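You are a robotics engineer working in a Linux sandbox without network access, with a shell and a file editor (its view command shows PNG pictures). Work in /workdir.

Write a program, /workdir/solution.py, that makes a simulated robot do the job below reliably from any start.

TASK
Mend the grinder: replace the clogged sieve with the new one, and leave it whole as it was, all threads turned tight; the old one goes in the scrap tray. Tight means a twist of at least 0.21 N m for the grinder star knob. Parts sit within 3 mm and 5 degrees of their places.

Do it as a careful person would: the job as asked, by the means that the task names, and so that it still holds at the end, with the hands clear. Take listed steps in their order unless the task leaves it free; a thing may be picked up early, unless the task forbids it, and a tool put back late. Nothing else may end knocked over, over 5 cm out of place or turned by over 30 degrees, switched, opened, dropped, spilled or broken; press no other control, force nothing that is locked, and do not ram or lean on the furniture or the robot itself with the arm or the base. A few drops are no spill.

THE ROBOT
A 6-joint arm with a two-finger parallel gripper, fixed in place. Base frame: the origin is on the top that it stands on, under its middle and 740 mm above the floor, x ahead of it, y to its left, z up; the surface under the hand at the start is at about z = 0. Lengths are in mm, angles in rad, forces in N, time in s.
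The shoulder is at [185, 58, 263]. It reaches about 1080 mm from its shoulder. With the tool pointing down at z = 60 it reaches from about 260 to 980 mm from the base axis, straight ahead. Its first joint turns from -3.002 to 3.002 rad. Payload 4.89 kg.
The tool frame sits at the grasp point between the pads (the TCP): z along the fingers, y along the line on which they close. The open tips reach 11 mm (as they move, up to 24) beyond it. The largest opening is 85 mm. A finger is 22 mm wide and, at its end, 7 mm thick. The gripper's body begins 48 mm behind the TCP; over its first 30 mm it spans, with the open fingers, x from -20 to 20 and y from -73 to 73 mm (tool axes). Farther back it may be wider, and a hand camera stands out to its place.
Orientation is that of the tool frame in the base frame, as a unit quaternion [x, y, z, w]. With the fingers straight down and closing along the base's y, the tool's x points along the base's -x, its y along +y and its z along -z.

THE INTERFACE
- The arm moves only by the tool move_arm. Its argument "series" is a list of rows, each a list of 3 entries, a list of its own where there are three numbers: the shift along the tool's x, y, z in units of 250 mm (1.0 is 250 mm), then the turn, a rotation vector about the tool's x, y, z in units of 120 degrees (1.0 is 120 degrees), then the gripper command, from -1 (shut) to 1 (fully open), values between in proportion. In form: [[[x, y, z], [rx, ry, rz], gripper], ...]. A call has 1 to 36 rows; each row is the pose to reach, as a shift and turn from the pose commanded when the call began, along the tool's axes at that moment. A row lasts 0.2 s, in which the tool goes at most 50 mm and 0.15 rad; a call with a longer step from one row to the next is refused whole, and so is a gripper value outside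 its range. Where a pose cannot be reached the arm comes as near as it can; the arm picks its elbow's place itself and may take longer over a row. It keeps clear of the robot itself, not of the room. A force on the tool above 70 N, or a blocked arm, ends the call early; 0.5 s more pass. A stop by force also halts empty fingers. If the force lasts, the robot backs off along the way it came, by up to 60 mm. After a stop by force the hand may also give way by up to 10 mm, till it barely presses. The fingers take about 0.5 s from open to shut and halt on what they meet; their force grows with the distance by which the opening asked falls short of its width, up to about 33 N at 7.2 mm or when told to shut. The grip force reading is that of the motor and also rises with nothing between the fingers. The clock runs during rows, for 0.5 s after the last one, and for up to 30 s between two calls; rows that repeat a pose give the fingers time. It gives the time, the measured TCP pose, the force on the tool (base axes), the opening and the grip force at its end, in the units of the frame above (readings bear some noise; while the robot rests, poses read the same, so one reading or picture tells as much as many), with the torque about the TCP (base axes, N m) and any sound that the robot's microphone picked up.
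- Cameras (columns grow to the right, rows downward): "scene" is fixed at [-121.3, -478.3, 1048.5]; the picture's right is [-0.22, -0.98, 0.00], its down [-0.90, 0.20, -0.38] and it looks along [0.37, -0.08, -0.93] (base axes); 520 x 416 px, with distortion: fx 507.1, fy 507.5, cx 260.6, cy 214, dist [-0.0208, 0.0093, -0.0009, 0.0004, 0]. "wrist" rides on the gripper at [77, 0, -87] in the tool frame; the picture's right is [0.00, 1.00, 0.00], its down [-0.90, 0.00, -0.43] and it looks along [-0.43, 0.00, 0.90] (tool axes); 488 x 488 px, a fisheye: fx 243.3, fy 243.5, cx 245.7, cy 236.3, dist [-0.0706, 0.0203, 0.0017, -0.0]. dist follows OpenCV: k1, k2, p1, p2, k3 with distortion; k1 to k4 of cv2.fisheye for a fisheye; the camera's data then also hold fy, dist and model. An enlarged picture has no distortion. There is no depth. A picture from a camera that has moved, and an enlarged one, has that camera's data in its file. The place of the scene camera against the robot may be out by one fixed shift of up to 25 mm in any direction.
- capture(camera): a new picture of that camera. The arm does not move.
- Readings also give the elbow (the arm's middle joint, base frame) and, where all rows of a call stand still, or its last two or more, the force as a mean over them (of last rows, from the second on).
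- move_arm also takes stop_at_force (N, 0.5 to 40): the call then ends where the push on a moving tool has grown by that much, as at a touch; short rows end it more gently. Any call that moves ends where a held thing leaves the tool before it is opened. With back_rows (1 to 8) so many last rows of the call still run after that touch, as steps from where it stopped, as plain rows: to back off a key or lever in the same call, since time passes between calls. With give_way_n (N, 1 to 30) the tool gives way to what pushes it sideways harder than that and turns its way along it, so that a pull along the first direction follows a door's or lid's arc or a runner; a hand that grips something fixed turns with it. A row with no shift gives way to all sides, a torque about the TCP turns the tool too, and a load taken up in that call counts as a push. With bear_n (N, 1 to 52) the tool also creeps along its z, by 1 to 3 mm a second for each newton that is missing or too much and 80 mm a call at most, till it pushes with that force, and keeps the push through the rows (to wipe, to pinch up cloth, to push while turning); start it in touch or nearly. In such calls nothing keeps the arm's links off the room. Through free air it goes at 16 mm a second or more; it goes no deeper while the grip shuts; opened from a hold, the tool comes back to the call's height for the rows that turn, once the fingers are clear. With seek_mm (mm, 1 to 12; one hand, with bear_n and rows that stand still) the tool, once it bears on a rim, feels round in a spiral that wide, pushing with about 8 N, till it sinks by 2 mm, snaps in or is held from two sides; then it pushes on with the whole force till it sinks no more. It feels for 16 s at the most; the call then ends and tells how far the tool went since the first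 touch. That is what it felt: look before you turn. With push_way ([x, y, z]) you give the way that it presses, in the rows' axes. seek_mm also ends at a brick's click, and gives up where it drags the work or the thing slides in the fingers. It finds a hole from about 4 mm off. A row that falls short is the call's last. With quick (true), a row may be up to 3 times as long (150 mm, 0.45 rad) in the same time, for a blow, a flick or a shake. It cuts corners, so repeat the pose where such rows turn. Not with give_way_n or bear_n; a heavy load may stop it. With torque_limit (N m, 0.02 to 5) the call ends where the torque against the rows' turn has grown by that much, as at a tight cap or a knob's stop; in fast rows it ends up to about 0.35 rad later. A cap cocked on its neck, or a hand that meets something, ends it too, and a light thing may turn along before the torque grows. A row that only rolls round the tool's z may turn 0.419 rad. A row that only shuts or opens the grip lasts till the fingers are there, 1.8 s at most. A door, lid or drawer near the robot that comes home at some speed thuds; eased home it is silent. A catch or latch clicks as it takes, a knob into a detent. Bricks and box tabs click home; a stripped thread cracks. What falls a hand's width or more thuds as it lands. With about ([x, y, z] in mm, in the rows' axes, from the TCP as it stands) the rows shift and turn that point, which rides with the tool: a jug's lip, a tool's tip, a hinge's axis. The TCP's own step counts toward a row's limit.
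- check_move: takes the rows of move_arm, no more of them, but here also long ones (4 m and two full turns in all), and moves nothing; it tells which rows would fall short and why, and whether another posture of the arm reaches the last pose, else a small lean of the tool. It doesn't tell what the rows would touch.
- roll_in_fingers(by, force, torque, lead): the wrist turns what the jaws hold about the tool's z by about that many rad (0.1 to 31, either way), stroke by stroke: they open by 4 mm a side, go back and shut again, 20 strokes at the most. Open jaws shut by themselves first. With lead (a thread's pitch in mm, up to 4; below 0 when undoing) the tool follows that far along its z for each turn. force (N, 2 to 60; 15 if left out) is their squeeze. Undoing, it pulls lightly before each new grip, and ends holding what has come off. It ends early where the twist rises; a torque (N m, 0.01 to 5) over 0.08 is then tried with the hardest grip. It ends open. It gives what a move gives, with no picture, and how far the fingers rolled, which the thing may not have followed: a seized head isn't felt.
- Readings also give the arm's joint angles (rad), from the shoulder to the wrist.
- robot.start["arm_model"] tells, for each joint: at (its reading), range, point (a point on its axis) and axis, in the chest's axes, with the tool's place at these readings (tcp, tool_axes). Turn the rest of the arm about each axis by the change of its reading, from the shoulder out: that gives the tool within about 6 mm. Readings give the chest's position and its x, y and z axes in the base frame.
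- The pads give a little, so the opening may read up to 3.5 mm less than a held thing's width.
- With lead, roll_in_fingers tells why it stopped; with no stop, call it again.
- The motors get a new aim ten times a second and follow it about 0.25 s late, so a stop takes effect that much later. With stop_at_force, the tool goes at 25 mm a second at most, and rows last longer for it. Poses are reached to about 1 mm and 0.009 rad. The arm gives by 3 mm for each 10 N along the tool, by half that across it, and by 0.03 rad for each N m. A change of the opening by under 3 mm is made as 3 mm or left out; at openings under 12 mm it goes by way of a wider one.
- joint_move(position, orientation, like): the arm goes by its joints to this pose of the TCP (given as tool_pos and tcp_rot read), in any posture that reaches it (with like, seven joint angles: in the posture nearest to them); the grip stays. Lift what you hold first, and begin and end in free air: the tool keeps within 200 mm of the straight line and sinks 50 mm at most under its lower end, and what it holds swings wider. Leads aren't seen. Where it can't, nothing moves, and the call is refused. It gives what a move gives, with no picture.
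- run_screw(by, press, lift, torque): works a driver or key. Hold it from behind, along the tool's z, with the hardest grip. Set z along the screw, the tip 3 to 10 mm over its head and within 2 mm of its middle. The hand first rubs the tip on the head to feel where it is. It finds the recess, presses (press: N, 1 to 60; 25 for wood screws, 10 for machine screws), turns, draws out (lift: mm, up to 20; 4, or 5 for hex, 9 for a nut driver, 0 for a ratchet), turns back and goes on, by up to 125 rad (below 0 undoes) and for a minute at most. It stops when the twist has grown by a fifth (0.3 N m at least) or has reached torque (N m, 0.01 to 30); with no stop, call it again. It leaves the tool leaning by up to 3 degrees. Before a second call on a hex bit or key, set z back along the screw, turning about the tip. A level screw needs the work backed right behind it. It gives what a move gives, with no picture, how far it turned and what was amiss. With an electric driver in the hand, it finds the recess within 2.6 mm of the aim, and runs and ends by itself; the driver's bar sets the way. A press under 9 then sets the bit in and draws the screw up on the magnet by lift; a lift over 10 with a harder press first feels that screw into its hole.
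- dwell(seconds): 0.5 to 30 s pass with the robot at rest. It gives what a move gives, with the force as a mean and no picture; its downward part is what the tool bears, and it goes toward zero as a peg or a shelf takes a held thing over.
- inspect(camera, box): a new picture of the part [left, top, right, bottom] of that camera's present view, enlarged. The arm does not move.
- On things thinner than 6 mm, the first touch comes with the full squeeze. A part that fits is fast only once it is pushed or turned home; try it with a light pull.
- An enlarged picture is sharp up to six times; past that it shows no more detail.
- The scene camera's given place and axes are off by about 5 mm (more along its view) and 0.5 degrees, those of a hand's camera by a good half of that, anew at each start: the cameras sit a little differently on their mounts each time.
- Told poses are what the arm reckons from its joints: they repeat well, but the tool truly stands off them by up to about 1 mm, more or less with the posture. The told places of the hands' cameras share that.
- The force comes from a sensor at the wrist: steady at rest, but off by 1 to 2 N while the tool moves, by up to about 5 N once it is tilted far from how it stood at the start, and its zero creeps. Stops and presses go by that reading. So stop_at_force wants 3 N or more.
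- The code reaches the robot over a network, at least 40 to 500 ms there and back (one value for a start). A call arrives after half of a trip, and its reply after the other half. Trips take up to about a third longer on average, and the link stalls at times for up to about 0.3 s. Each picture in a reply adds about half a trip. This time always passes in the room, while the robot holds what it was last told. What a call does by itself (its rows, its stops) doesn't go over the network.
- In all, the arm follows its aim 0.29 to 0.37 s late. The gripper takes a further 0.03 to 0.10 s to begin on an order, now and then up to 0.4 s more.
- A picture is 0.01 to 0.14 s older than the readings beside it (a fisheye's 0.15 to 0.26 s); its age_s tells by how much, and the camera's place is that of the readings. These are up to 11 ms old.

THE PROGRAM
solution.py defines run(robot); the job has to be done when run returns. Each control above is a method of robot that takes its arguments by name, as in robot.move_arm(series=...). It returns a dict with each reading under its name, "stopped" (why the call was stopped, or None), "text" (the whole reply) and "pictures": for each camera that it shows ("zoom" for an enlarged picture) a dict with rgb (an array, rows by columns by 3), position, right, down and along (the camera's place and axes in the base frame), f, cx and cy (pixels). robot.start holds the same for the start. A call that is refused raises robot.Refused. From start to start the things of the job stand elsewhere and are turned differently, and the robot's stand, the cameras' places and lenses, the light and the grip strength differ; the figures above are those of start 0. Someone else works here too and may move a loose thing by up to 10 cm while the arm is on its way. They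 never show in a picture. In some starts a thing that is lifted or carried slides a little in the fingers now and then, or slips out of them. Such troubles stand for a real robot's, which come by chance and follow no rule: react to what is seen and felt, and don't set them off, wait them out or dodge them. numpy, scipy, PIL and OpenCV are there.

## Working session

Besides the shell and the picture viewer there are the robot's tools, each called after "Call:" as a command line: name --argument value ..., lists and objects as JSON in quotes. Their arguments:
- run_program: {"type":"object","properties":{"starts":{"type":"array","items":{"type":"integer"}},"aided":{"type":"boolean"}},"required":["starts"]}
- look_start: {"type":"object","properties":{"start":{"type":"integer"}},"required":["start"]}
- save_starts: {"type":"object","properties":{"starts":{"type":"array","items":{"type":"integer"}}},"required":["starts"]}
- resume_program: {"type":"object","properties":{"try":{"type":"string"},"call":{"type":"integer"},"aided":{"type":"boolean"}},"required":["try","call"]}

Start 0 reads:
clock: 0.0
tool_pos: [350.3, -309.6, 322.8]
tcp_rot: [0.0, 1.0, 0.0, 0.0]
ft_force: [0.0, 0.0, 0.0]
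torque: [0.0, 0.0, 0.0]
gripper_width: 85.0
grasp_force: 0.0
joint angles: [-1.138, -0.169, 0.0, 2.044, 1.874, 1.571, -1.14]
elbow: [35.9, 68.0, 682.0]
chest position: [0.3, -0.1, 263.2]
chest axes: [[1.0, 0.0, 0.0], [0.0, 1.0, 0.0], [0.0, 0.0, 1.0]]
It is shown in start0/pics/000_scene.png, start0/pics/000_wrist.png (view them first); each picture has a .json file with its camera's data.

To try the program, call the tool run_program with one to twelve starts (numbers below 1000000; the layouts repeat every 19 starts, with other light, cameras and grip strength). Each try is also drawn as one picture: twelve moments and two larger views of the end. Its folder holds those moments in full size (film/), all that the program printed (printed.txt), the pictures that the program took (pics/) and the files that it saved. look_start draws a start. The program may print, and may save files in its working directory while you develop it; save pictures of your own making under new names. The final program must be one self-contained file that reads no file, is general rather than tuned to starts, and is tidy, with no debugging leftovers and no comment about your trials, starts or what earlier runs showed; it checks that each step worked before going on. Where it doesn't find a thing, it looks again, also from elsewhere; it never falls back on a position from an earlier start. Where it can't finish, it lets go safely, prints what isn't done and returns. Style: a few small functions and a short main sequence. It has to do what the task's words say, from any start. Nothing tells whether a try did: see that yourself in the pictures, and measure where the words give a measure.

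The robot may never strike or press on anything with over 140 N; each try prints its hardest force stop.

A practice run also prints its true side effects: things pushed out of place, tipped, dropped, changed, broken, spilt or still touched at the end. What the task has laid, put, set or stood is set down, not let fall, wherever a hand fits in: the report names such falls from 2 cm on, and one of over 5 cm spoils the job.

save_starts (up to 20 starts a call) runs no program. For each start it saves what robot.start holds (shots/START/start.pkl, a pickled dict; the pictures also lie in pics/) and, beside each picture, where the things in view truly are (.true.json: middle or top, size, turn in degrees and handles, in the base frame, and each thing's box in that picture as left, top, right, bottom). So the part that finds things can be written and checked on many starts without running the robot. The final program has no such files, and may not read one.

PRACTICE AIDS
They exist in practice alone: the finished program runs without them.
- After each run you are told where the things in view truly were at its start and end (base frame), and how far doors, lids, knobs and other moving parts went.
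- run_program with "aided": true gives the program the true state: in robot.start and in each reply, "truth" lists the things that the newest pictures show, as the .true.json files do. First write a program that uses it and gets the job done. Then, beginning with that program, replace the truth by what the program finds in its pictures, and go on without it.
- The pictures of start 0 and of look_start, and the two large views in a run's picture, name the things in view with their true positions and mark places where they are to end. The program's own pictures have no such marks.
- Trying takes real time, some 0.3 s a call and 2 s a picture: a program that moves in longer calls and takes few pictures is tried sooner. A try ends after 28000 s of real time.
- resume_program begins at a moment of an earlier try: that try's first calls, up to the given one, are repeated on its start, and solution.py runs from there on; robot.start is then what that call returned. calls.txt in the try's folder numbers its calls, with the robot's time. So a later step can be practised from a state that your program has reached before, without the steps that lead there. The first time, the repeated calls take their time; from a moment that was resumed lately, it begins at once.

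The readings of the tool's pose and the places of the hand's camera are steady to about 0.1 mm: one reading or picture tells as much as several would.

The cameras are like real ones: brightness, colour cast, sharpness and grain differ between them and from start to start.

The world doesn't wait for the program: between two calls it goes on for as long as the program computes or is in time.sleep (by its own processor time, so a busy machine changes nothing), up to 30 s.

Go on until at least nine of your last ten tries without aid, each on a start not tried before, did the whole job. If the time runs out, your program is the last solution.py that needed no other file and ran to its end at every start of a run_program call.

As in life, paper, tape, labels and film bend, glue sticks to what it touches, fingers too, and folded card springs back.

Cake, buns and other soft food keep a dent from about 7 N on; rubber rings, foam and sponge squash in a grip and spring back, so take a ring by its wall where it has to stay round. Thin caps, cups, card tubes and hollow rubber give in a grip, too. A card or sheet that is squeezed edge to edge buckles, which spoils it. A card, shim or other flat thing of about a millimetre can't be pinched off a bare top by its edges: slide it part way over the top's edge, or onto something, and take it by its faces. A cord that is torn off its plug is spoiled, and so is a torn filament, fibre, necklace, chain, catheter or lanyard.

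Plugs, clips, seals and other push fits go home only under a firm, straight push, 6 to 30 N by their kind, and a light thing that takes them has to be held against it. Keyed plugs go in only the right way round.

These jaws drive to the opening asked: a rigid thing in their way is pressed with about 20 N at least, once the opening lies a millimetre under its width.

```bash
cd /workdir; ls -laR . | head -50; for f in start0/pics/*.json; do echo $f; cat $f; echo; done
```

```text
.:
total 16
drwxr-xr-x  4 agent agent 4096 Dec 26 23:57 .
drwxr-xr-x 22 root  root  4096 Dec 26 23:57 ..
drwxr-xr-x  2 agent agent 4096 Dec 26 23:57 pics
drwxr-xr-x  3 agent agent 4096 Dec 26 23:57 start0

./pics:
total 8
drwxr-xr-x 2 agent agent 4096 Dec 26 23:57 .
drwxr-xr-x 4 agent agent 4096 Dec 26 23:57 ..

./start0:
total 12
drwxr-xr-x 3 agent agent 4096 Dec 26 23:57 .
drwxr-xr-x 4 agent agent 4096 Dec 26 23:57 ..
drwxr-xr-x 2 agent agent 4096 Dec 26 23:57 pics

./start0/pics:
total 612
drwxr-xr-x 2 agent agent   4096 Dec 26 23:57 .
drwxr-xr-x 3 agent agent   4096 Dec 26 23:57 ..
-rw-r--r-- 1 agent agent    278 Jan  1  1970 000_scene.json
-rw-r--r-- 1 agent agent 284534 Jan  1  1970 000_scene.png
-rw-r--r-- 1 agent agent    268 Jan  1  1970 000_wrist.json
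-rw-r--r-- 1 agent agent 320561 Jan  1  1970 000_wrist.png
start0/pics/000_scene.json
{"position": [-121.3, -478.3, 1048.5], "right": [-0.2174, -0.9761, 0.0], "down": [-0.9041, 0.2013, -0.3768], "along": [0.3678, -0.0819, -0.9263], "f": 507.1, "cx": 260.6, "cy": 214.0, "fy": 507.5, "dist": [-0.0208, 0.0093, -0.0009, 0.0004, 0], "model": "radial", "age_s": 0.048}
start0/pics/000_wrist.json
{"position": [274.2, -310.4, 409.4], "right": [-0.0015, 1.0, -0.0004], "down": [0.9023, 0.0015, 0.4311], "along": [0.4311, 0.0003, -0.9023], "f": 243.3, "cx": 245.7, "cy": 236.3, "fy": 243.5, "dist": [-0.0706, 0.0203, 0.0017, -0.0], "model": "fisheye", "age_s": 0.232}
```

View /workdir/start0/pics/000_scene.png

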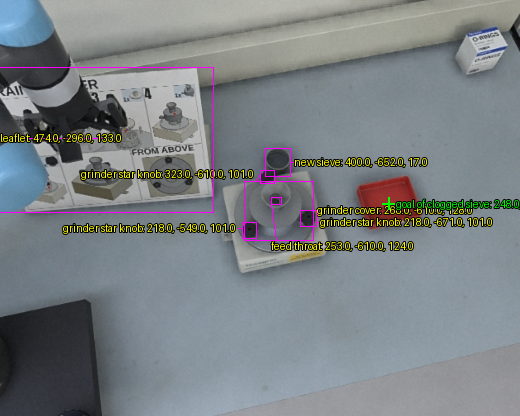

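View /workdir/start0/pics/000_wrist.png

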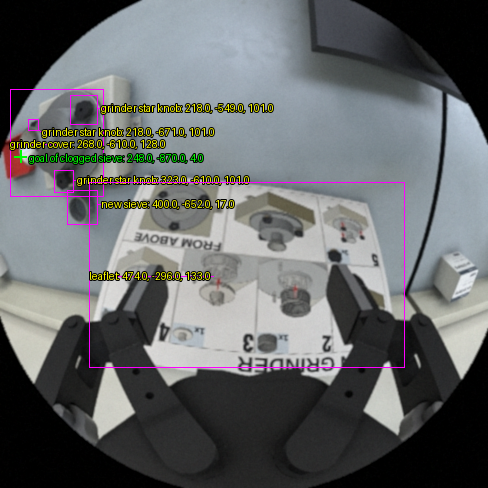

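Call:
save_starts --starts '[0,1,2,3,4,5,6,7,8,9,10,11,12,13,14,15,16,17,18]'

```text
shots/0: start.pkl, pics/000_scene.true.json, pics/000_wrist.true.json
shots/1: start.pkl, pics/000_scene.true.json, pics/000_wrist.true.json
shots/2: start.pkl, pics/000_scene.true.json, pics/000_wrist.true.json
shots/3: start.pkl, pics/000_scene.true.json, pics/000_wrist.true.json
shots/4: start.pkl, pics/000_scene.true.json, pics/000_wrist.true.json
shots/5: start.pkl, pics/000_scene.true.json, pics/000_wrist.true.json
shots/6: start.pkl, pics/000_scene.true.json, pics/000_wrist.true.json
shots/7: start.pkl, pics/000_scene.true.json, pics/000_wrist.true.json
shots/8: start.pkl, pics/000_scene.true.json, pics/000_wrist.true.json
shots/9: start.pkl, pics/000_scene.true.json, pics/000_wrist.true.json
shots/10: start.pkl, pics/000_scene.true.json, pics/000_wrist.true.json
shots/11: start.pkl, pics/000_scene.true.json, pics/000_wrist.true.json
shots/12: start.pkl, pics/000_scene.true.json, pics/000_wrist.true.json
shots/13: start.pkl, pics/000_scene.true.json, pics/000_wrist.true.json
shots/14: start.pkl, pics/000_scene.true.json, pics/000_wrist.true.json
shots/15: start.pkl, pics/000_scene.true.json, pics/000_wrist.true.json
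shots/16: start.pkl, pics/000_scene.true.json, pics/000_wrist.true.json
shots/17: start.pkl, pics/000_scene.true.json, pics/000_wrist.true.json
shots/18: start.pkl, pics/000_scene.true.json, pics/000_wrist.true.json
```

```bash
cd /workdir; ls -R shots | head -30; cat shots/0/pics/*.true.json; nproc; free -g; python3 -V; python3 -c "import cv2, scipy, numpy; print(cv2.__version__, scipy.__version__, numpy.__version__)"; pip list 2>/dev/null
```

```text
shots:
0
1
10
11
12
13
14
15
16
17
18
2
3
4
5
6
7
8
9

shots/0:
pics
start.pkl

shots/0/pics:
000_scene.json
000_scene.png
000_scene.true.json
000_wrist.json
{"time_s": 0.0, "things": [{"name": "new sieve", "centre": [400.0, -652.0, 17.0], "size": [58.0, 57.0, 34.0], "yaw": 114.0, "tilt": 0, "foot_top_z": [0.0, 34.0], "box": [265, 148, 290, 176]}, {"name": "feed throat", "centre": [253.0, -610.0, 124.0], "size": [58.0, 58.0, 28.0], "yaw": -90.0, "tilt": 0, "foot_top_z": [110.0, 138.0], "box": [271, 197, 281, 204]}, {"name": "grinder cover", "centre": [268.0, -610.0, 128.0], "size": [144.0, 134.0, 93.0], "yaw": -90.0, "tilt": 0, "foot_top_z": [82.0, 175.0], "box": [244, 181, 313, 240]}, {"name": "grinder star knob", "centre": [323.0, -610.0, 101.0], "size": [31.0, 29.0, 21.0], "yaw": -90.0, "tilt": 0, "foot_top_z": [90.0, 111.0], "box": [260, 170, 274, 183]}, {"name": "grinder star knob", "centre": [218.0, -549.0, 101.0], "size": [31.0, 29.0, 21.0], "yaw": -90.0, "tilt": 0, "foot_top_z": [90.0, 111.0], "box": [242, 222, 256, 238]}, {"name": "grinder star knob", "centre": [218.0, -671.0, 101.0], "size": [31.0, 29.0, 21.0], "yaw": -90.0, "tilt": 0, "foot_top_z": [90.0, 111.0], "box": [300, 210, 316, 226]}, {"name": "scrap tray", "top": [248.0, -870.0, 4.0], "size": [104.0, 84.0], "yaw": -90.0}, {"name": "leaflet", "centre":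 [474.0, -296.0, 133.0], "size": [420.0, 193.0, 265.0], "yaw": -97.0, "tilt": 0, "foot_top_z": [0.0, 265.0], "box": [-3, 67, 213, 212]}]}{"time_s": 0.0, "things": [{"name": "new sieve", "centre": [400.0, -652.0, 17.0], "size": [58.0, 57.0, 34.0], "yaw": 114.0, "tilt": 0, "foot_top_z": [0.0, 34.0], "box": [67, 190, 97, 224]}, {"name": "feed throat", "centre": [253.0, -610.0, 124.0], "size": [58.0, 58.0, 28.0], "yaw": -90.0, "tilt": 0, "foot_top_z": [110.0, 138.0]}, {"name": "grinder cover", "centre": [268.0, -610.0, 128.0], "size": [144.0, 134.0, 93.0], "yaw": -90.0, "tilt": 0, "foot_top_z": [82.0, 175.0], "box": [10, 89, 103, 196]}, {"name": "grinder star knob", "centre": [323.0, -610.0, 101.0], "size": [31.0, 29.0, 21.0], "yaw": -90.0, "tilt": 0, "foot_top_z": [90.0, 111.0], "box": [54, 170, 73, 192]}, {"name": "grinder star knob", "centre": [218.0, -549.0, 101.0], "size": [31.0, 29.0, 21.0], "yaw": -90.0, "tilt": 0, "foot_top_z": [90.0, 111.0], "box": [70, 95, 97, 124]}, {"name": "grinder star knob", "centre": [218.0, -671.0, 101.0], "size": [31.0, 29.0, 21.0], "yaw": -90.0, "tilt": 0, "foot_top_z": [90.0, 111.0], "box": [28, 119, 38, 130]}, {"name": "scrap tray", "top": [248.0, -870.0, 4.0], "size": [104.0, 84.0], "yaw": -90.0}, {"name": "leaflet", "centre": [474.0, -296.0, 133.0], "size": [420.0, 193.0, 265.0], "yaw": -97.0, "tilt": 0, "foot_top_z": [0.0, 265.0], "box": [89, 182, 404, 367]}]}2
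               total        used        free      shared  buff/cache   available
Mem:               3           0           3           0           0           3
Swap:              0           0           0
Python 3.13.15
4.12.0 1.16.1 2.3.5
```

```bash
cd /workdir; mkdir -p dev; cat > dev/m1.py <<'E'
import pickle, numpy as np, cv2, json
ims=[];ws=[]
for s in range(19):
    d=pickle.load(open(f'shots/{s}/start.pkl','rb'))
    if s==0:
        for k,v in d.items():
            if k=='pictures': 
                print({c:list(p.keys()) for c,p in v.items()})
            else: print(k, repr(v)[:3000])
    im=d['pictures']['scene']['rgb'][:,:,::-1].copy()
    cv2.putText(im,str(s),(5,25),0,0.9,(0,255,255),2); ims.append(im)
    im=d['pictures']['wrist']['rgb'][:,:,::-1].copy()
    cv2.putText(im,str(s),(5,25),0,0.9,(0,255,255),2); ws.append(im)
    print(s, d['tool_pos'], d['tcp_rot'], d['pictures']['scene']['position'], d['pictures']['scene']['rgb'].shape, d['pictures']['wrist']['rgb'].shape)
    for t in json.load(open(f'shots/{s}/pics/000_scene.true.json'))['things']:
        print('   ',t['name'],t.get('centre',t.get('top')),t['size'],t['yaw'],t.get('foot_top_z'))
def mont(ims,n):
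    h=max(i.shape[0] for i in ims); w=max(i.shape[1] for i in ims)
    ims=[cv2.copyMakeBorder(i,0,h-i.shape[0],0,w-i.shape[1],0) for i in ims]
    while len(ims)%n: ims.append(ims[0]*0)
    return np.vstack([np.hstack(ims[i:i+n]) for i in range(0,len(ims),n)])
cv2.imwrite('dev/sc_a.png',mont(ims[:9],3));cv2.imwrite('dev/sc_b.png',mont(ims[9:],4))
cv2.imwrite('dev/wr_a.png',mont(ws[:9],3));cv2.imwrite('dev/wr_b.png',mont(ws[9:],4))
E
python3 dev/m1.py
```

```text
stopped None
text 'clock: 0.0\ntool_pos: [350.3, -309.6, 322.8]\ntcp_rot: [0.0, 1.0, 0.0, 0.0]\nft_force: [0.0, 0.0, 0.0]\ntorque: [0.0, 0.0, 0.0]\ngripper_width: 85.0\ngrasp_force: 0.0\njoint angles: [-1.138, -0.169, 0.0, 2.044, 1.874, 1.571, -1.14]\nelbow: [35.9, 68.0, 682.0]\nchest position: [0.3, -0.1, 263.2]\nchest axes: [[1.0, 0.0, 0.0], [0.0, 1.0, 0.0], [0.0, 0.0, 1.0]]'
clock 0.0
tool_pos [350.3, -309.6, 322.8]
tcp_rot [0.0, 1.0, 0.0, 0.0]
ft_force [0.0, 0.0, 0.0]
torque [0.0, 0.0, 0.0]
gripper_width 85.0
grasp_force 0.0
joint angles [-1.138, -0.169, 0.0, 2.044, 1.874, 1.571, -1.14]
elbow [35.9, 68.0, 682.0]
chest position [0.3, -0.1, 263.2]
chest axes [[1.0, 0.0, 0.0], [0.0, 1.0, 0.0], [0.0, 0.0, 1.0]]
{'scene': ['position', 'right', 'down', 'along', 'f', 'cx', 'cy', 'fy', 'dist', 'model', 'age_s', 'rgb'], 'wrist': ['position', 'right', 'down', 'along', 'f', 'cx', 'cy', 'fy', 'dist', 'model', 'age_s', 'rgb']}
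arm_model {'at': [-1.13865, -0.16895, 0.0, 2.04326, 1.87448, 1.57097, -1.13935], 'range': [[-2.96706, 2.96706], [-1.65806, 1.95477], [0.0, 0.0], [0.03491, 2.86234], [-1.15192, 4.76475], [-2.96706, 2.96706], [-3.05433, 3.05433]], 'point': [[60.0, 0.0, 0.0], [185.3, 57.8, 0.0], [185.3, 57.8, 0.0], [36.4, 67.8, 419.0], [193.1, -271.9, 301.8], [308.4, -218.7, 301.8], [350.3, -309.6, 201.9]], 'axis': [[0.0, 0.0, 1.0], [0.9081, 0.4187, 0.0], [0.0, 0.0, 0.0], [0.9081, 0.4187, 0.0], [-0.9081, -0.4187, 0.0], [-0.4187, 0.9081, -0.0003], [-0.0001, -0.0004, -1.0]], 'slides': [False, False, False, False, False, False, False], 'tcp': [350.3, -309.6, 59.8], 'tool_axes': [[-1.0, -0.0006, 0.0001], [-0.0006, 1.0, -0.0004], [-0.0001, -0.0004, -1.0]]}
0 [350.3, -309.6, 322.8] [0.0, 1.0, 0.0, 0.0] [-121.3 -478.3 1048.5] (416, 520, 3) (488, 488, 3)
    new sieve [400.0, -652.0, 17.0] [58.0, 57.0, 34.0] 114.0 [0.0, 34.0]
    feed throat [253.0, -610.0, 124.0] [58.0, 58.0, 28.0] -90.0 [110.0, 138.0]
    grinder cover [268.0, -610.0, 128.0] [144.0, 134.0, 93.0] -90.0 [82.0, 175.0]
    grinder star knob [323.0, -610.0, 101.0] [31.0, 29.0, 21.0] -90.0 [90.0, 111.0]
    grinder star knob [218.0, -549.0, 101.0] [31.0, 29.0, 21.0] -90.0 [90.0, 111.0]
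    grinder star knob [218.0, -671.0, 101.0] [31.0, 29.0, 21.0] -90.0 [90.0, 111.0]
    scrap tray [248.0, -870.0, 4.0] [104.0, 84.0] -90.0 None
    leaflet [474.0, -296.0, 133.0] [420.0, 193.0, 265.0] -97.0 [0.0, 265.0]
1 [547.5, 70.3, 354.5] [0.0, 1.0, 0.0, 0.0] [  690.6 -1303.8   826.6] (416, 520, 3) (488, 488, 3)
    new sieve [475.0, -111.0, 17.0] [58.0, 57.0, 34.0] -14.0 [0.0, 34.0]
    grinder cover [621.0, -242.0, 128.0] [144.0, 134.0, 93.0] -45.0 [82.0, 175.0]
    grinder star knob [660.0, -203.0, 101.0] [31.0, 29.0, 21.0] -45.0 [90.0, 111.0]
    grinder star knob [543.0, -234.0, 101.0] [31.0, 29.0, 21.0] -45.0 [90.0, 111.0]
    grinder star knob [628.0, -320.0, 101.0] [31.0, 29.0, 21.0] -45.0 [90.0, 111.0]
    scrap tray [791.0, -440.0, 4.0] [104.0, 84.0] -45.0 None
    leaflet [618.0, 113.0, 133.0] [420.0, 193.0, 265.0] -42.0 [0.0, 265.0]
2 [389.5, 412.7, 387.2] [0.0, 1.0, 0.0, 0.0] [ 557.2 -158.3 1017.8] (416, 520, 3) (488, 488, 3)
    new sieve [481.0, 88.0, 17.0] [58.0, 57.0, 34.0] -158.0 [0.0, 34.0]
    feed throat [610.0, 153.0, 124.0] [58.0, 58.0, 28.0] 0.0 [110.0, 138.0]
    grinder cover [610.0, 168.0, 128.0] [144.0, 134.0, 93.0] 0.0 [82.0, 175.0]
    grinder star knob [610.0, 223.0, 101.0] [31.0, 29.0, 21.0] 0.0 [90.0, 111.0]
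    grinder star knob [549.0, 118.0, 101.0] [31.0, 29.0, 21.0] 0.0 [90.0, 111.0]
    grinder star knob [671.0, 118.0, 101.0] [31.0, 29.0, 21.0] 0.0 [90.0, 111.0]
    scrap tray [870.0, 148.0, 4.0] [104.0, 84.0] 0.0 None
    leaflet [353.0, 369.0, 133.0] [420.0, 193.0, 265.0] -1.0 [0.0, 265.0]
3 [394.5, -287.1, 348.1] [0.0, 1.0, 0.0, 0.0] [-138.4 -641.5 1022.9] (416, 520, 3) (488, 488, 3)
    new sieve [256.0, -263.0, 17.0] [58.0, 57.0, 34.0] 65.0 [0.0, 34.0]
    feed throat [203.0, -510.0, 124.0] [58.0, 58.0, 28.0] -90.0 [110.0, 138.0]
    grinder cover [218.0, -510.0, 128.0] [144.0, 134.0, 93.0] -90.0 [82.0, 175.0]
    grinder star knob [273.0, -510.0, 101.0] [31.0, 29.0, 21.0] -90.0 [90.0, 111.0]
    grinder star knob [168.0, -449.0, 101.0] [31.0, 29.0, 21.0] -90.0 [90.0, 111.0]
    grinder star knob [168.0, -571.0, 101.0] [31.0, 29.0, 21.0] -90.0 [90.0, 111.0]
    scrap tray [198.0, -770.0, 4.0] [104.0, 84.0] -90.0 None
    leaflet [464.0, -193.0, 133.0] [420.0, 193.0, 265.0] -81.0 [0.0, 265.0]
4 [545.0, -273.4, 335.3] [-0.001, 1.0, 0.001, 0.0] [ -269.4 -1164.1  1129.8] (416, 520, 3) (488, 488, 3)
    new sieve [221.0, -400.0, 17.0] [58.0, 57.0, 34.0] 174.0 [0.0, 34.0]
    grinder cover [268.0, -610.0, 128.0] [144.0, 134.0, 93.0] -90.0 [82.0, 175.0]
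    grinder star knob [323.0, -610.0, 101.0] [31.0, 29.0, 21.0] -90.0 [90.0, 111.0]
    grinder star knob [218.0, -549.0, 101.0] [31.0, 29.0, 21.0] -90.0 [90.0, 111.0]
    grinder star knob [218.0, -671.0, 101.0] [31.0, 29.0, 21.0] -90.0 [90.0, 111.0]
    scrap tray [248.0, -870.0, 4.0] [104.0, 84.0] -90.0 None
    leaflet [535.0, -351.0, 133.0] [420.0, 193.0, 265.0] -91.0 [0.0, 265.0]
5 [336.8, -280.8, 323.1] [0.0, 1.0, 0.0, 0.0] [ -70.8 -382.4  983.8] (416, 520, 3) (488, 488, 3)
    new sieve [292.0, -298.0, 17.0] [58.0, 57.0, 34.0] -119.0 [0.0, 34.0]
    feed throat [253.0, -610.0, 124.0] [58.0, 58.0, 28.0] -90.0 [110.0, 138.0]
    grinder cover [268.0, -610.0, 128.0] [144.0, 134.0, 93.0] -90.0 [82.0, 175.0]
    grinder star knob [323.0, -610.0, 101.0] [31.0, 29.0, 21.0] -90.0 [90.0, 111.0]
    grinder star knob [218.0, -549.0, 101.0] [31.0, 29.0, 21.0] -90.0 [90.0, 111.0]
    grinder star knob [218.0, -671.0, 101.0] [31.0, 29.0, 21.0] -90.0 [90.0, 111.0]
    scrap tray [248.0, -870.0, 4.0] [104.0, 84.0] -90.0 None
    leaflet [513.0, -439.0, 133.0] [420.0, 193.0, 265.0] -90.0 [0.0, 265.0]
6 [449.2, 5.8, 388.1] [0.0, 1.0, -0.001, 0.001] [ 134.4 -647.5 1084.1] (416, 520, 3) (488, 488, 3)
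    new sieve [234.0, -371.0, 17.0] [58.0, 57.0, 34.0] -105.0 [0.0, 34.0]
    feed throat [540.0, -323.0, 124.0] [58.0, 58.0, 28.0] -45.0 [110.0, 138.0]
    grinder cover [550.0, -312.0, 128.0] [144.0, 134.0, 93.0] -45.0 [82.0, 175.0]
    grinder star knob [589.0, -274.0, 101.0] [31.0, 29.0, 21.0] -45.0 [90.0, 111.0]
    grinder star knob [472.0, -305.0, 101.0] [31.0, 29.0, 21.0] -45.0 [90.0, 111.0]
    grinder star knob [558.0, -391.0, 101.0] [31.0, 29.0, 21.0] -45.0 [90.0, 111.0]
    scrap tray [720.0, -510.0, 4.0] [104.0, 84.0] -45.0 None
    leaflet [521.0, 44.0, 133.0] [420.0, 193.0, 265.0] -45.0 [0.0, 265.0]
7 [189.4, -564.0, 392.6] [0.0, 1.0, 0.0, 0.0] [ -255.4 -1011.8   763.7] (416, 520, 3) (488, 488, 3)
    new sieve [385.0, -624.0, 17.0] [58.0, 57.0, 34.0] 53.0 [0.0, 34.0]
    feed throat [203.0, -560.0, 124.0] [58.0, 58.0, 28.0] -90.0 [110.0, 138.0]
    grinder cover [218.0, -560.0, 128.0] [144.0, 134.0, 93.0] -90.0 [82.0, 175.0]
    grinder star knob [273.0, -560.0, 101.0] [31.0, 29.0, 21.0] -90.0 [90.0, 111.0]
    grinder star knob [168.0, -499.0, 101.0] [31.0, 29.0, 21.0] -90.0 [90.0, 111.0]
    grinder star knob [168.0, -621.0, 101.0] [31.0, 29.0, 21.0] -90.0 [90.0, 111.0]
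    scrap tray [198.0, -820.0, 4.0] [104.0, 84.0] -90.0 None
8 [451.0, -456.2, 388.6] [0.0, 1.0, 0.0, 0.0] [ -279.3 -1148.    660.1] (416, 520, 3) (488, 488, 3)
    new sieve [279.0, -405.0, 17.0] [58.0, 57.0, 34.0] 109.0 [0.0, 34.0]
    feed throat [253.0, -610.0, 124.0] [58.0, 58.0, 28.0] -90.0 [110.0, 138.0]
    grinder cover [268.0, -610.0, 128.0] [144.0, 134.0, 93.0] -90.0 [82.0, 175.0]
    grinder star knob [323.0, -610.0, 101.0] [31.0, 29.0, 21.0] -90.0 [90.0, 111.0]
    grinder star knob [218.0, -549.0, 101.0] [31.0, 29.0, 21.0] -90.0 [90.0, 111.0]
    grinder star knob [218.0, -671.0, 101.0] [31.0, 29.0, 21.0] -90.0 [90.0, 111.0]
    scrap tray [248.0, -870.0, 4.0] [104.0, 84.0] -90.0 None
    leaflet [542.0, -397.0, 133.0] [420.0, 193.0, 265.0] -89.0 [0.0, 265.0]
9 [564.2, 103.1, 313.8] [0.0, 1.0, 0.0, 0.0] [ 539.8 -975.4  675.8] (416, 520, 3) (488, 488, 3)
    new sieve [441.0, -191.0, 17.0] [58.0, 57.0, 34.0] 76.0 [0.0, 34.0]
    grinder cover [621.0, -242.0, 128.0] [144.0, 134.0, 93.0] -45.0 [82.0, 175.0]
    grinder star knob [660.0, -203.0, 101.0] [31.0, 29.0, 21.0] -45.0 [90.0, 111.0]
    grinder star knob [543.0, -234.0, 101.0] [31.0, 29.0, 21.0] -45.0 [90.0, 111.0]
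    grinder star knob [628.0, -320.0, 101.0] [31.0, 29.0, 21.0] -45.0 [90.0, 111.0]
    scrap tray [791.0, -440.0, 4.0] [104.0, 84.0] -45.0 None
    leaflet [476.0, 104.0, 133.0] [420.0, 193.0, 265.0] -45.0 [0.0, 265.0]
10 [-220.5, -743.8, 423.3] [0.001, 1.0, 0.0, 0.0] [-235.  -662.8 1083.5] (416, 520, 3) (488, 488, 3)
    new sieve [307.0, -420.0, 17.0] [58.0, 57.0, 34.0] -101.0 [0.0, 34.0]
    feed throat [253.0, -560.0, 124.0] [58.0, 58.0, 28.0] -90.0 [110.0, 138.0]
    grinder cover [268.0, -560.0, 128.0] [144.0, 134.0, 93.0] -90.0 [82.0, 175.0]
    grinder star knob [323.0, -560.0, 101.0] [31.0, 29.0, 21.0] -90.0 [90.0, 111.0]
    grinder star knob [218.0, -499.0, 101.0] [31.0, 29.0, 21.0] -90.0 [90.0, 111.0]
    grinder star knob [218.0, -621.0, 101.0] [31.0, 29.0, 21.0] -90.0 [90.0, 111.0]
    scrap tray [248.0, -820.0, 4.0] [104.0, 84.0] -90.0 None
11 [409.2, -204.4, 334.2] [0.001, 1.0, -0.001, -0.001] [ 1.0000e+00 -1.1752e+03  7.1910e+02] (416, 520, 3) (488, 488, 3)
    new sieve [394.0, -642.0, 17.0] [58.0, 57.0, 34.0] 118.0 [0.0, 34.0]
    grinder cover [218.0, -560.0, 128.0] [144.0, 134.0, 93.0] -90.0 [82.0, 175.0]
    grinder star knob [273.0, -560.0, 101.0] [31.0, 29.0, 21.0] -90.0 [90.0, 111.0]
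    grinder star knob [168.0, -499.0, 101.0] [31.0, 29.0, 21.0] -90.0 [90.0, 111.0]
    grinder star knob [168.0, -621.0, 101.0] [31.0, 29.0, 21.0] -90.0 [90.0, 111.0]
    scrap tray [198.0, -820.0, 4.0] [104.0, 84.0] -90.0 None
    leaflet [430.0, -226.0, 133.0] [420.0, 193.0, 265.0] -78.0 [0.0, 265.0]
12 [430.3, 38.2, 376.7] [0.0, 1.0, 0.0, -0.001] [ 598.2 -994.   724.8] (416, 520, 3) (488, 488, 3)
    new sieve [424.0, -346.0, 17.0] [58.0, 57.0, 34.0] 0.0 [0.0, 34.0]
    grinder cover [550.0, -242.0, 128.0] [144.0, 134.0, 93.0] -45.0 [82.0, 175.0]
    grinder star knob [589.0, -203.0, 101.0] [31.0, 29.0, 21.0] -45.0 [90.0, 111.0]
    grinder star knob [472.0, -234.0, 101.0] [31.0, 29.0, 21.0] -45.0 [90.0, 111.0]
    grinder star knob [558.0, -320.0, 101.0] [31.0, 29.0, 21.0] -45.0 [90.0, 111.0]
    scrap tray [720.0, -440.0, 4.0] [104.0, 84.0] -45.0 None
    leaflet [401.0, 119.0, 133.0] [420.0, 193.0, 265.0] -39.0 [0.0, 265.0]
13 [472.8, 47.6, 352.8] [0.0, 1.0, 0.0, 0.0] [ 220.4 -638.   790.1] (416, 520, 3) (488, 488, 3)
    new sieve [438.0, -609.0, 17.0] [58.0, 57.0, 34.0] -25.0 [0.0, 34.0]
    feed throat [203.0, -560.0, 124.0] [58.0, 58.0, 28.0] -90.0 [110.0, 138.0]
    grinder cover [218.0, -560.0, 128.0] [144.0, 134.0, 93.0] -90.0 [82.0, 175.0]
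    grinder star knob [273.0, -560.0, 101.0] [31.0, 29.0, 21.0] -90.0 [90.0, 111.0]
    grinder star knob [168.0, -499.0, 101.0] [31.0, 29.0, 21.0] -90.0 [90.0, 111.0]
    grinder star knob [168.0, -621.0, 101.0] [31.0, 29.0, 21.0] -90.0 [90.0, 111.0]
    scrap tray [198.0, -820.0, 4.0] [104.0, 84.0] -90.0 None
    test strip box [528.0, 320.0, 50.0] [90.0, 90.0, 100.0] -83.0 [0.0, 100.0]
    leaflet [341.0, -244.0, 133.0] [420.0, 193.0, 265.0] -102.0 [0.0, 265.0]
14 [598.4, -164.2, 395.8] [0.0, 1.0, 0.0, 0.0] [ 221.3 -553.  1075.6] (416, 520, 3) (488, 488, 3)
    new sieve [506.0, -494.0, 17.0] [58.0, 57.0, 34.0] 96.0 [0.0, 34.0]
    feed throat [540.0, -252.0, 124.0] [58.0, 58.0, 28.0] -45.0 [110.0, 138.0]
    grinder cover [550.0, -242.0, 128.0] [144.0, 134.0, 93.0] -45.0 [82.0, 175.0]
    grinder star knob [589.0, -203.0, 101.0] [31.0, 29.0, 21.0] -45.0 [90.0, 111.0]
    grinder star knob [472.0, -234.0, 101.0] [31.0, 29.0, 21.0] -45.0 [90.0, 111.0]
    grinder star knob [558.0, -320.0, 101.0] [31.0, 29.0, 21.0] -45.0 [90.0, 111.0]
    scrap tray [720.0, -440.0, 4.0] [104.0, 84.0] -45.0 None
    leaflet [512.0, 117.0, 133.0] [420.0, 193.0, 265.0] -39.0 [0.0, 265.0]
15 [366.8, -413.2, 363.3] [-0.001, 1.0, -0.001, 0.0] [1285.9  122.1  817.3] (416, 520, 3) (488, 488, 3)
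    new sieve [809.0, -212.0, 17.0] [58.0, 57.0, 34.0] -12.0 [0.0, 34.0]
    grinder cover [590.0, -268.0, 128.0] [144.0, 134.0, 93.0] -180.0 [82.0, 175.0]
    grinder star knob [590.0, -323.0, 101.0] [31.0, 29.0, 21.0] -180.0 [90.0, 111.0]
    grinder star knob [651.0, -218.0, 101.0] [31.0, 29.0, 21.0] -180.0 [90.0, 111.0]
    grinder star knob [529.0, -218.0, 101.0] [31.0, 29.0, 21.0] -180.0 [90.0, 111.0]
    scrap tray [330.0, -248.0, 4.0] [104.0, 84.0] -180.0 None
    scrap tray [330.0, -248.0, 14.0] [120.0, 100.0, 28.0] -180.0 [0.0, 28.0]
16 [233.2, -530.3, 319.0] [-0.001, 1.0, 0.0, 0.001] [  -74.8 -1005.9   878. ] (416, 520, 3) (488, 488, 3)
    new sieve [398.0, -606.0, 17.0] [58.0, 57.0, 34.0] 155.0 [0.0, 34.0]
    feed throat [203.0, -560.0, 124.0] [58.0, 58.0, 28.0] -90.0 [110.0, 138.0]
    grinder cover [218.0, -560.0, 128.0] [144.0, 134.0, 93.0] -90.0 [82.0, 175.0]
    grinder star knob [273.0, -560.0, 101.0] [31.0, 29.0, 21.0] -90.0 [90.0, 111.0]
    grinder star knob [168.0, -499.0, 101.0] [31.0, 29.0, 21.0] -90.0 [90.0, 111.0]
    grinder star knob [168.0, -621.0, 101.0] [31.0, 29.0, 21.0] -90.0 [90.0, 111.0]
    scrap tray [198.0, -820.0, 4.0] [104.0, 84.0] -90.0 None
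    leaflet [365.0, -243.0, 133.0] [420.0, 193.0, 265.0] -75.0 [0.0, 265.0]
    scrap tray [198.0, -820.0, 14.0] [120.0, 100.0, 28.0] -90.0 [0.0, 28.0]
17 [534.8, 218.1, 373.0] [0.0, 1.0, 0.0, 0.0] [ 296.6  -25.3 1052.4] (416, 520, 3) (488, 488, 3)
    new sieve [839.0, -120.0, 17.0] [58.0, 57.0, 34.0] 130.0 [0.0, 34.0]
    feed throat [590.0, -253.0, 124.0] [58.0, 58.0, 28.0] -180.0 [110.0, 138.0]
    grinder cover [590.0, -268.0, 128.0] [144.0, 134.0, 93.0] -180.0 [82.0, 175.0]
    grinder star knob [590.0, -323.0, 101.0] [31.0, 29.0, 21.0] -180.0 [90.0, 111.0]
    grinder star knob [651.0, -218.0, 101.0] [31.0, 29.0, 21.0] -180.0 [90.0, 111.0]
    grinder star knob [529.0, -218.0, 101.0] [31.0, 29.0, 21.0] -180.0 [90.0, 111.0]
    scrap tray [330.0, -248.0, 4.0] [104.0, 84.0] -180.0 None
18 [443.4, -3.8, 378.5] [-0.001, 1.0, 0.0, 0.001] [ 470.7 -635.8 1059. ] (416, 520, 3) (488, 488, 3)
    new sieve [465.0, -290.0, 17.0] [58.0, 57.0, 34.0] 121.0 [0.0, 34.0]
    feed throat [610.0, -252.0, 124.0] [58.0, 58.0, 28.0] -45.0 [110.0, 138.0]
    grinder cover [621.0, -242.0, 128.0] [144.0, 134.0, 93.0] -45.0 [82.0, 175.0]
    grinder star knob [660.0, -203.0, 101.0] [31.0, 29.0, 21.0] -45.0 [90.0, 111.0]
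    grinder star knob [543.0, -234.0, 101.0] [31.0, 29.0, 21.0] -45.0 [90.0, 111.0]
    grinder star knob [628.0, -320.0, 101.0] [31.0, 29.0, 21.0] -45.0 [90.0, 111.0]
    scrap tray [791.0, -440.0, 4.0] [104.0, 84.0] -45.0 None
    leaflet [537.0, 117.0, 133.0] [420.0, 193.0, 265.0] -43.0 [0.0, 265.0]
```

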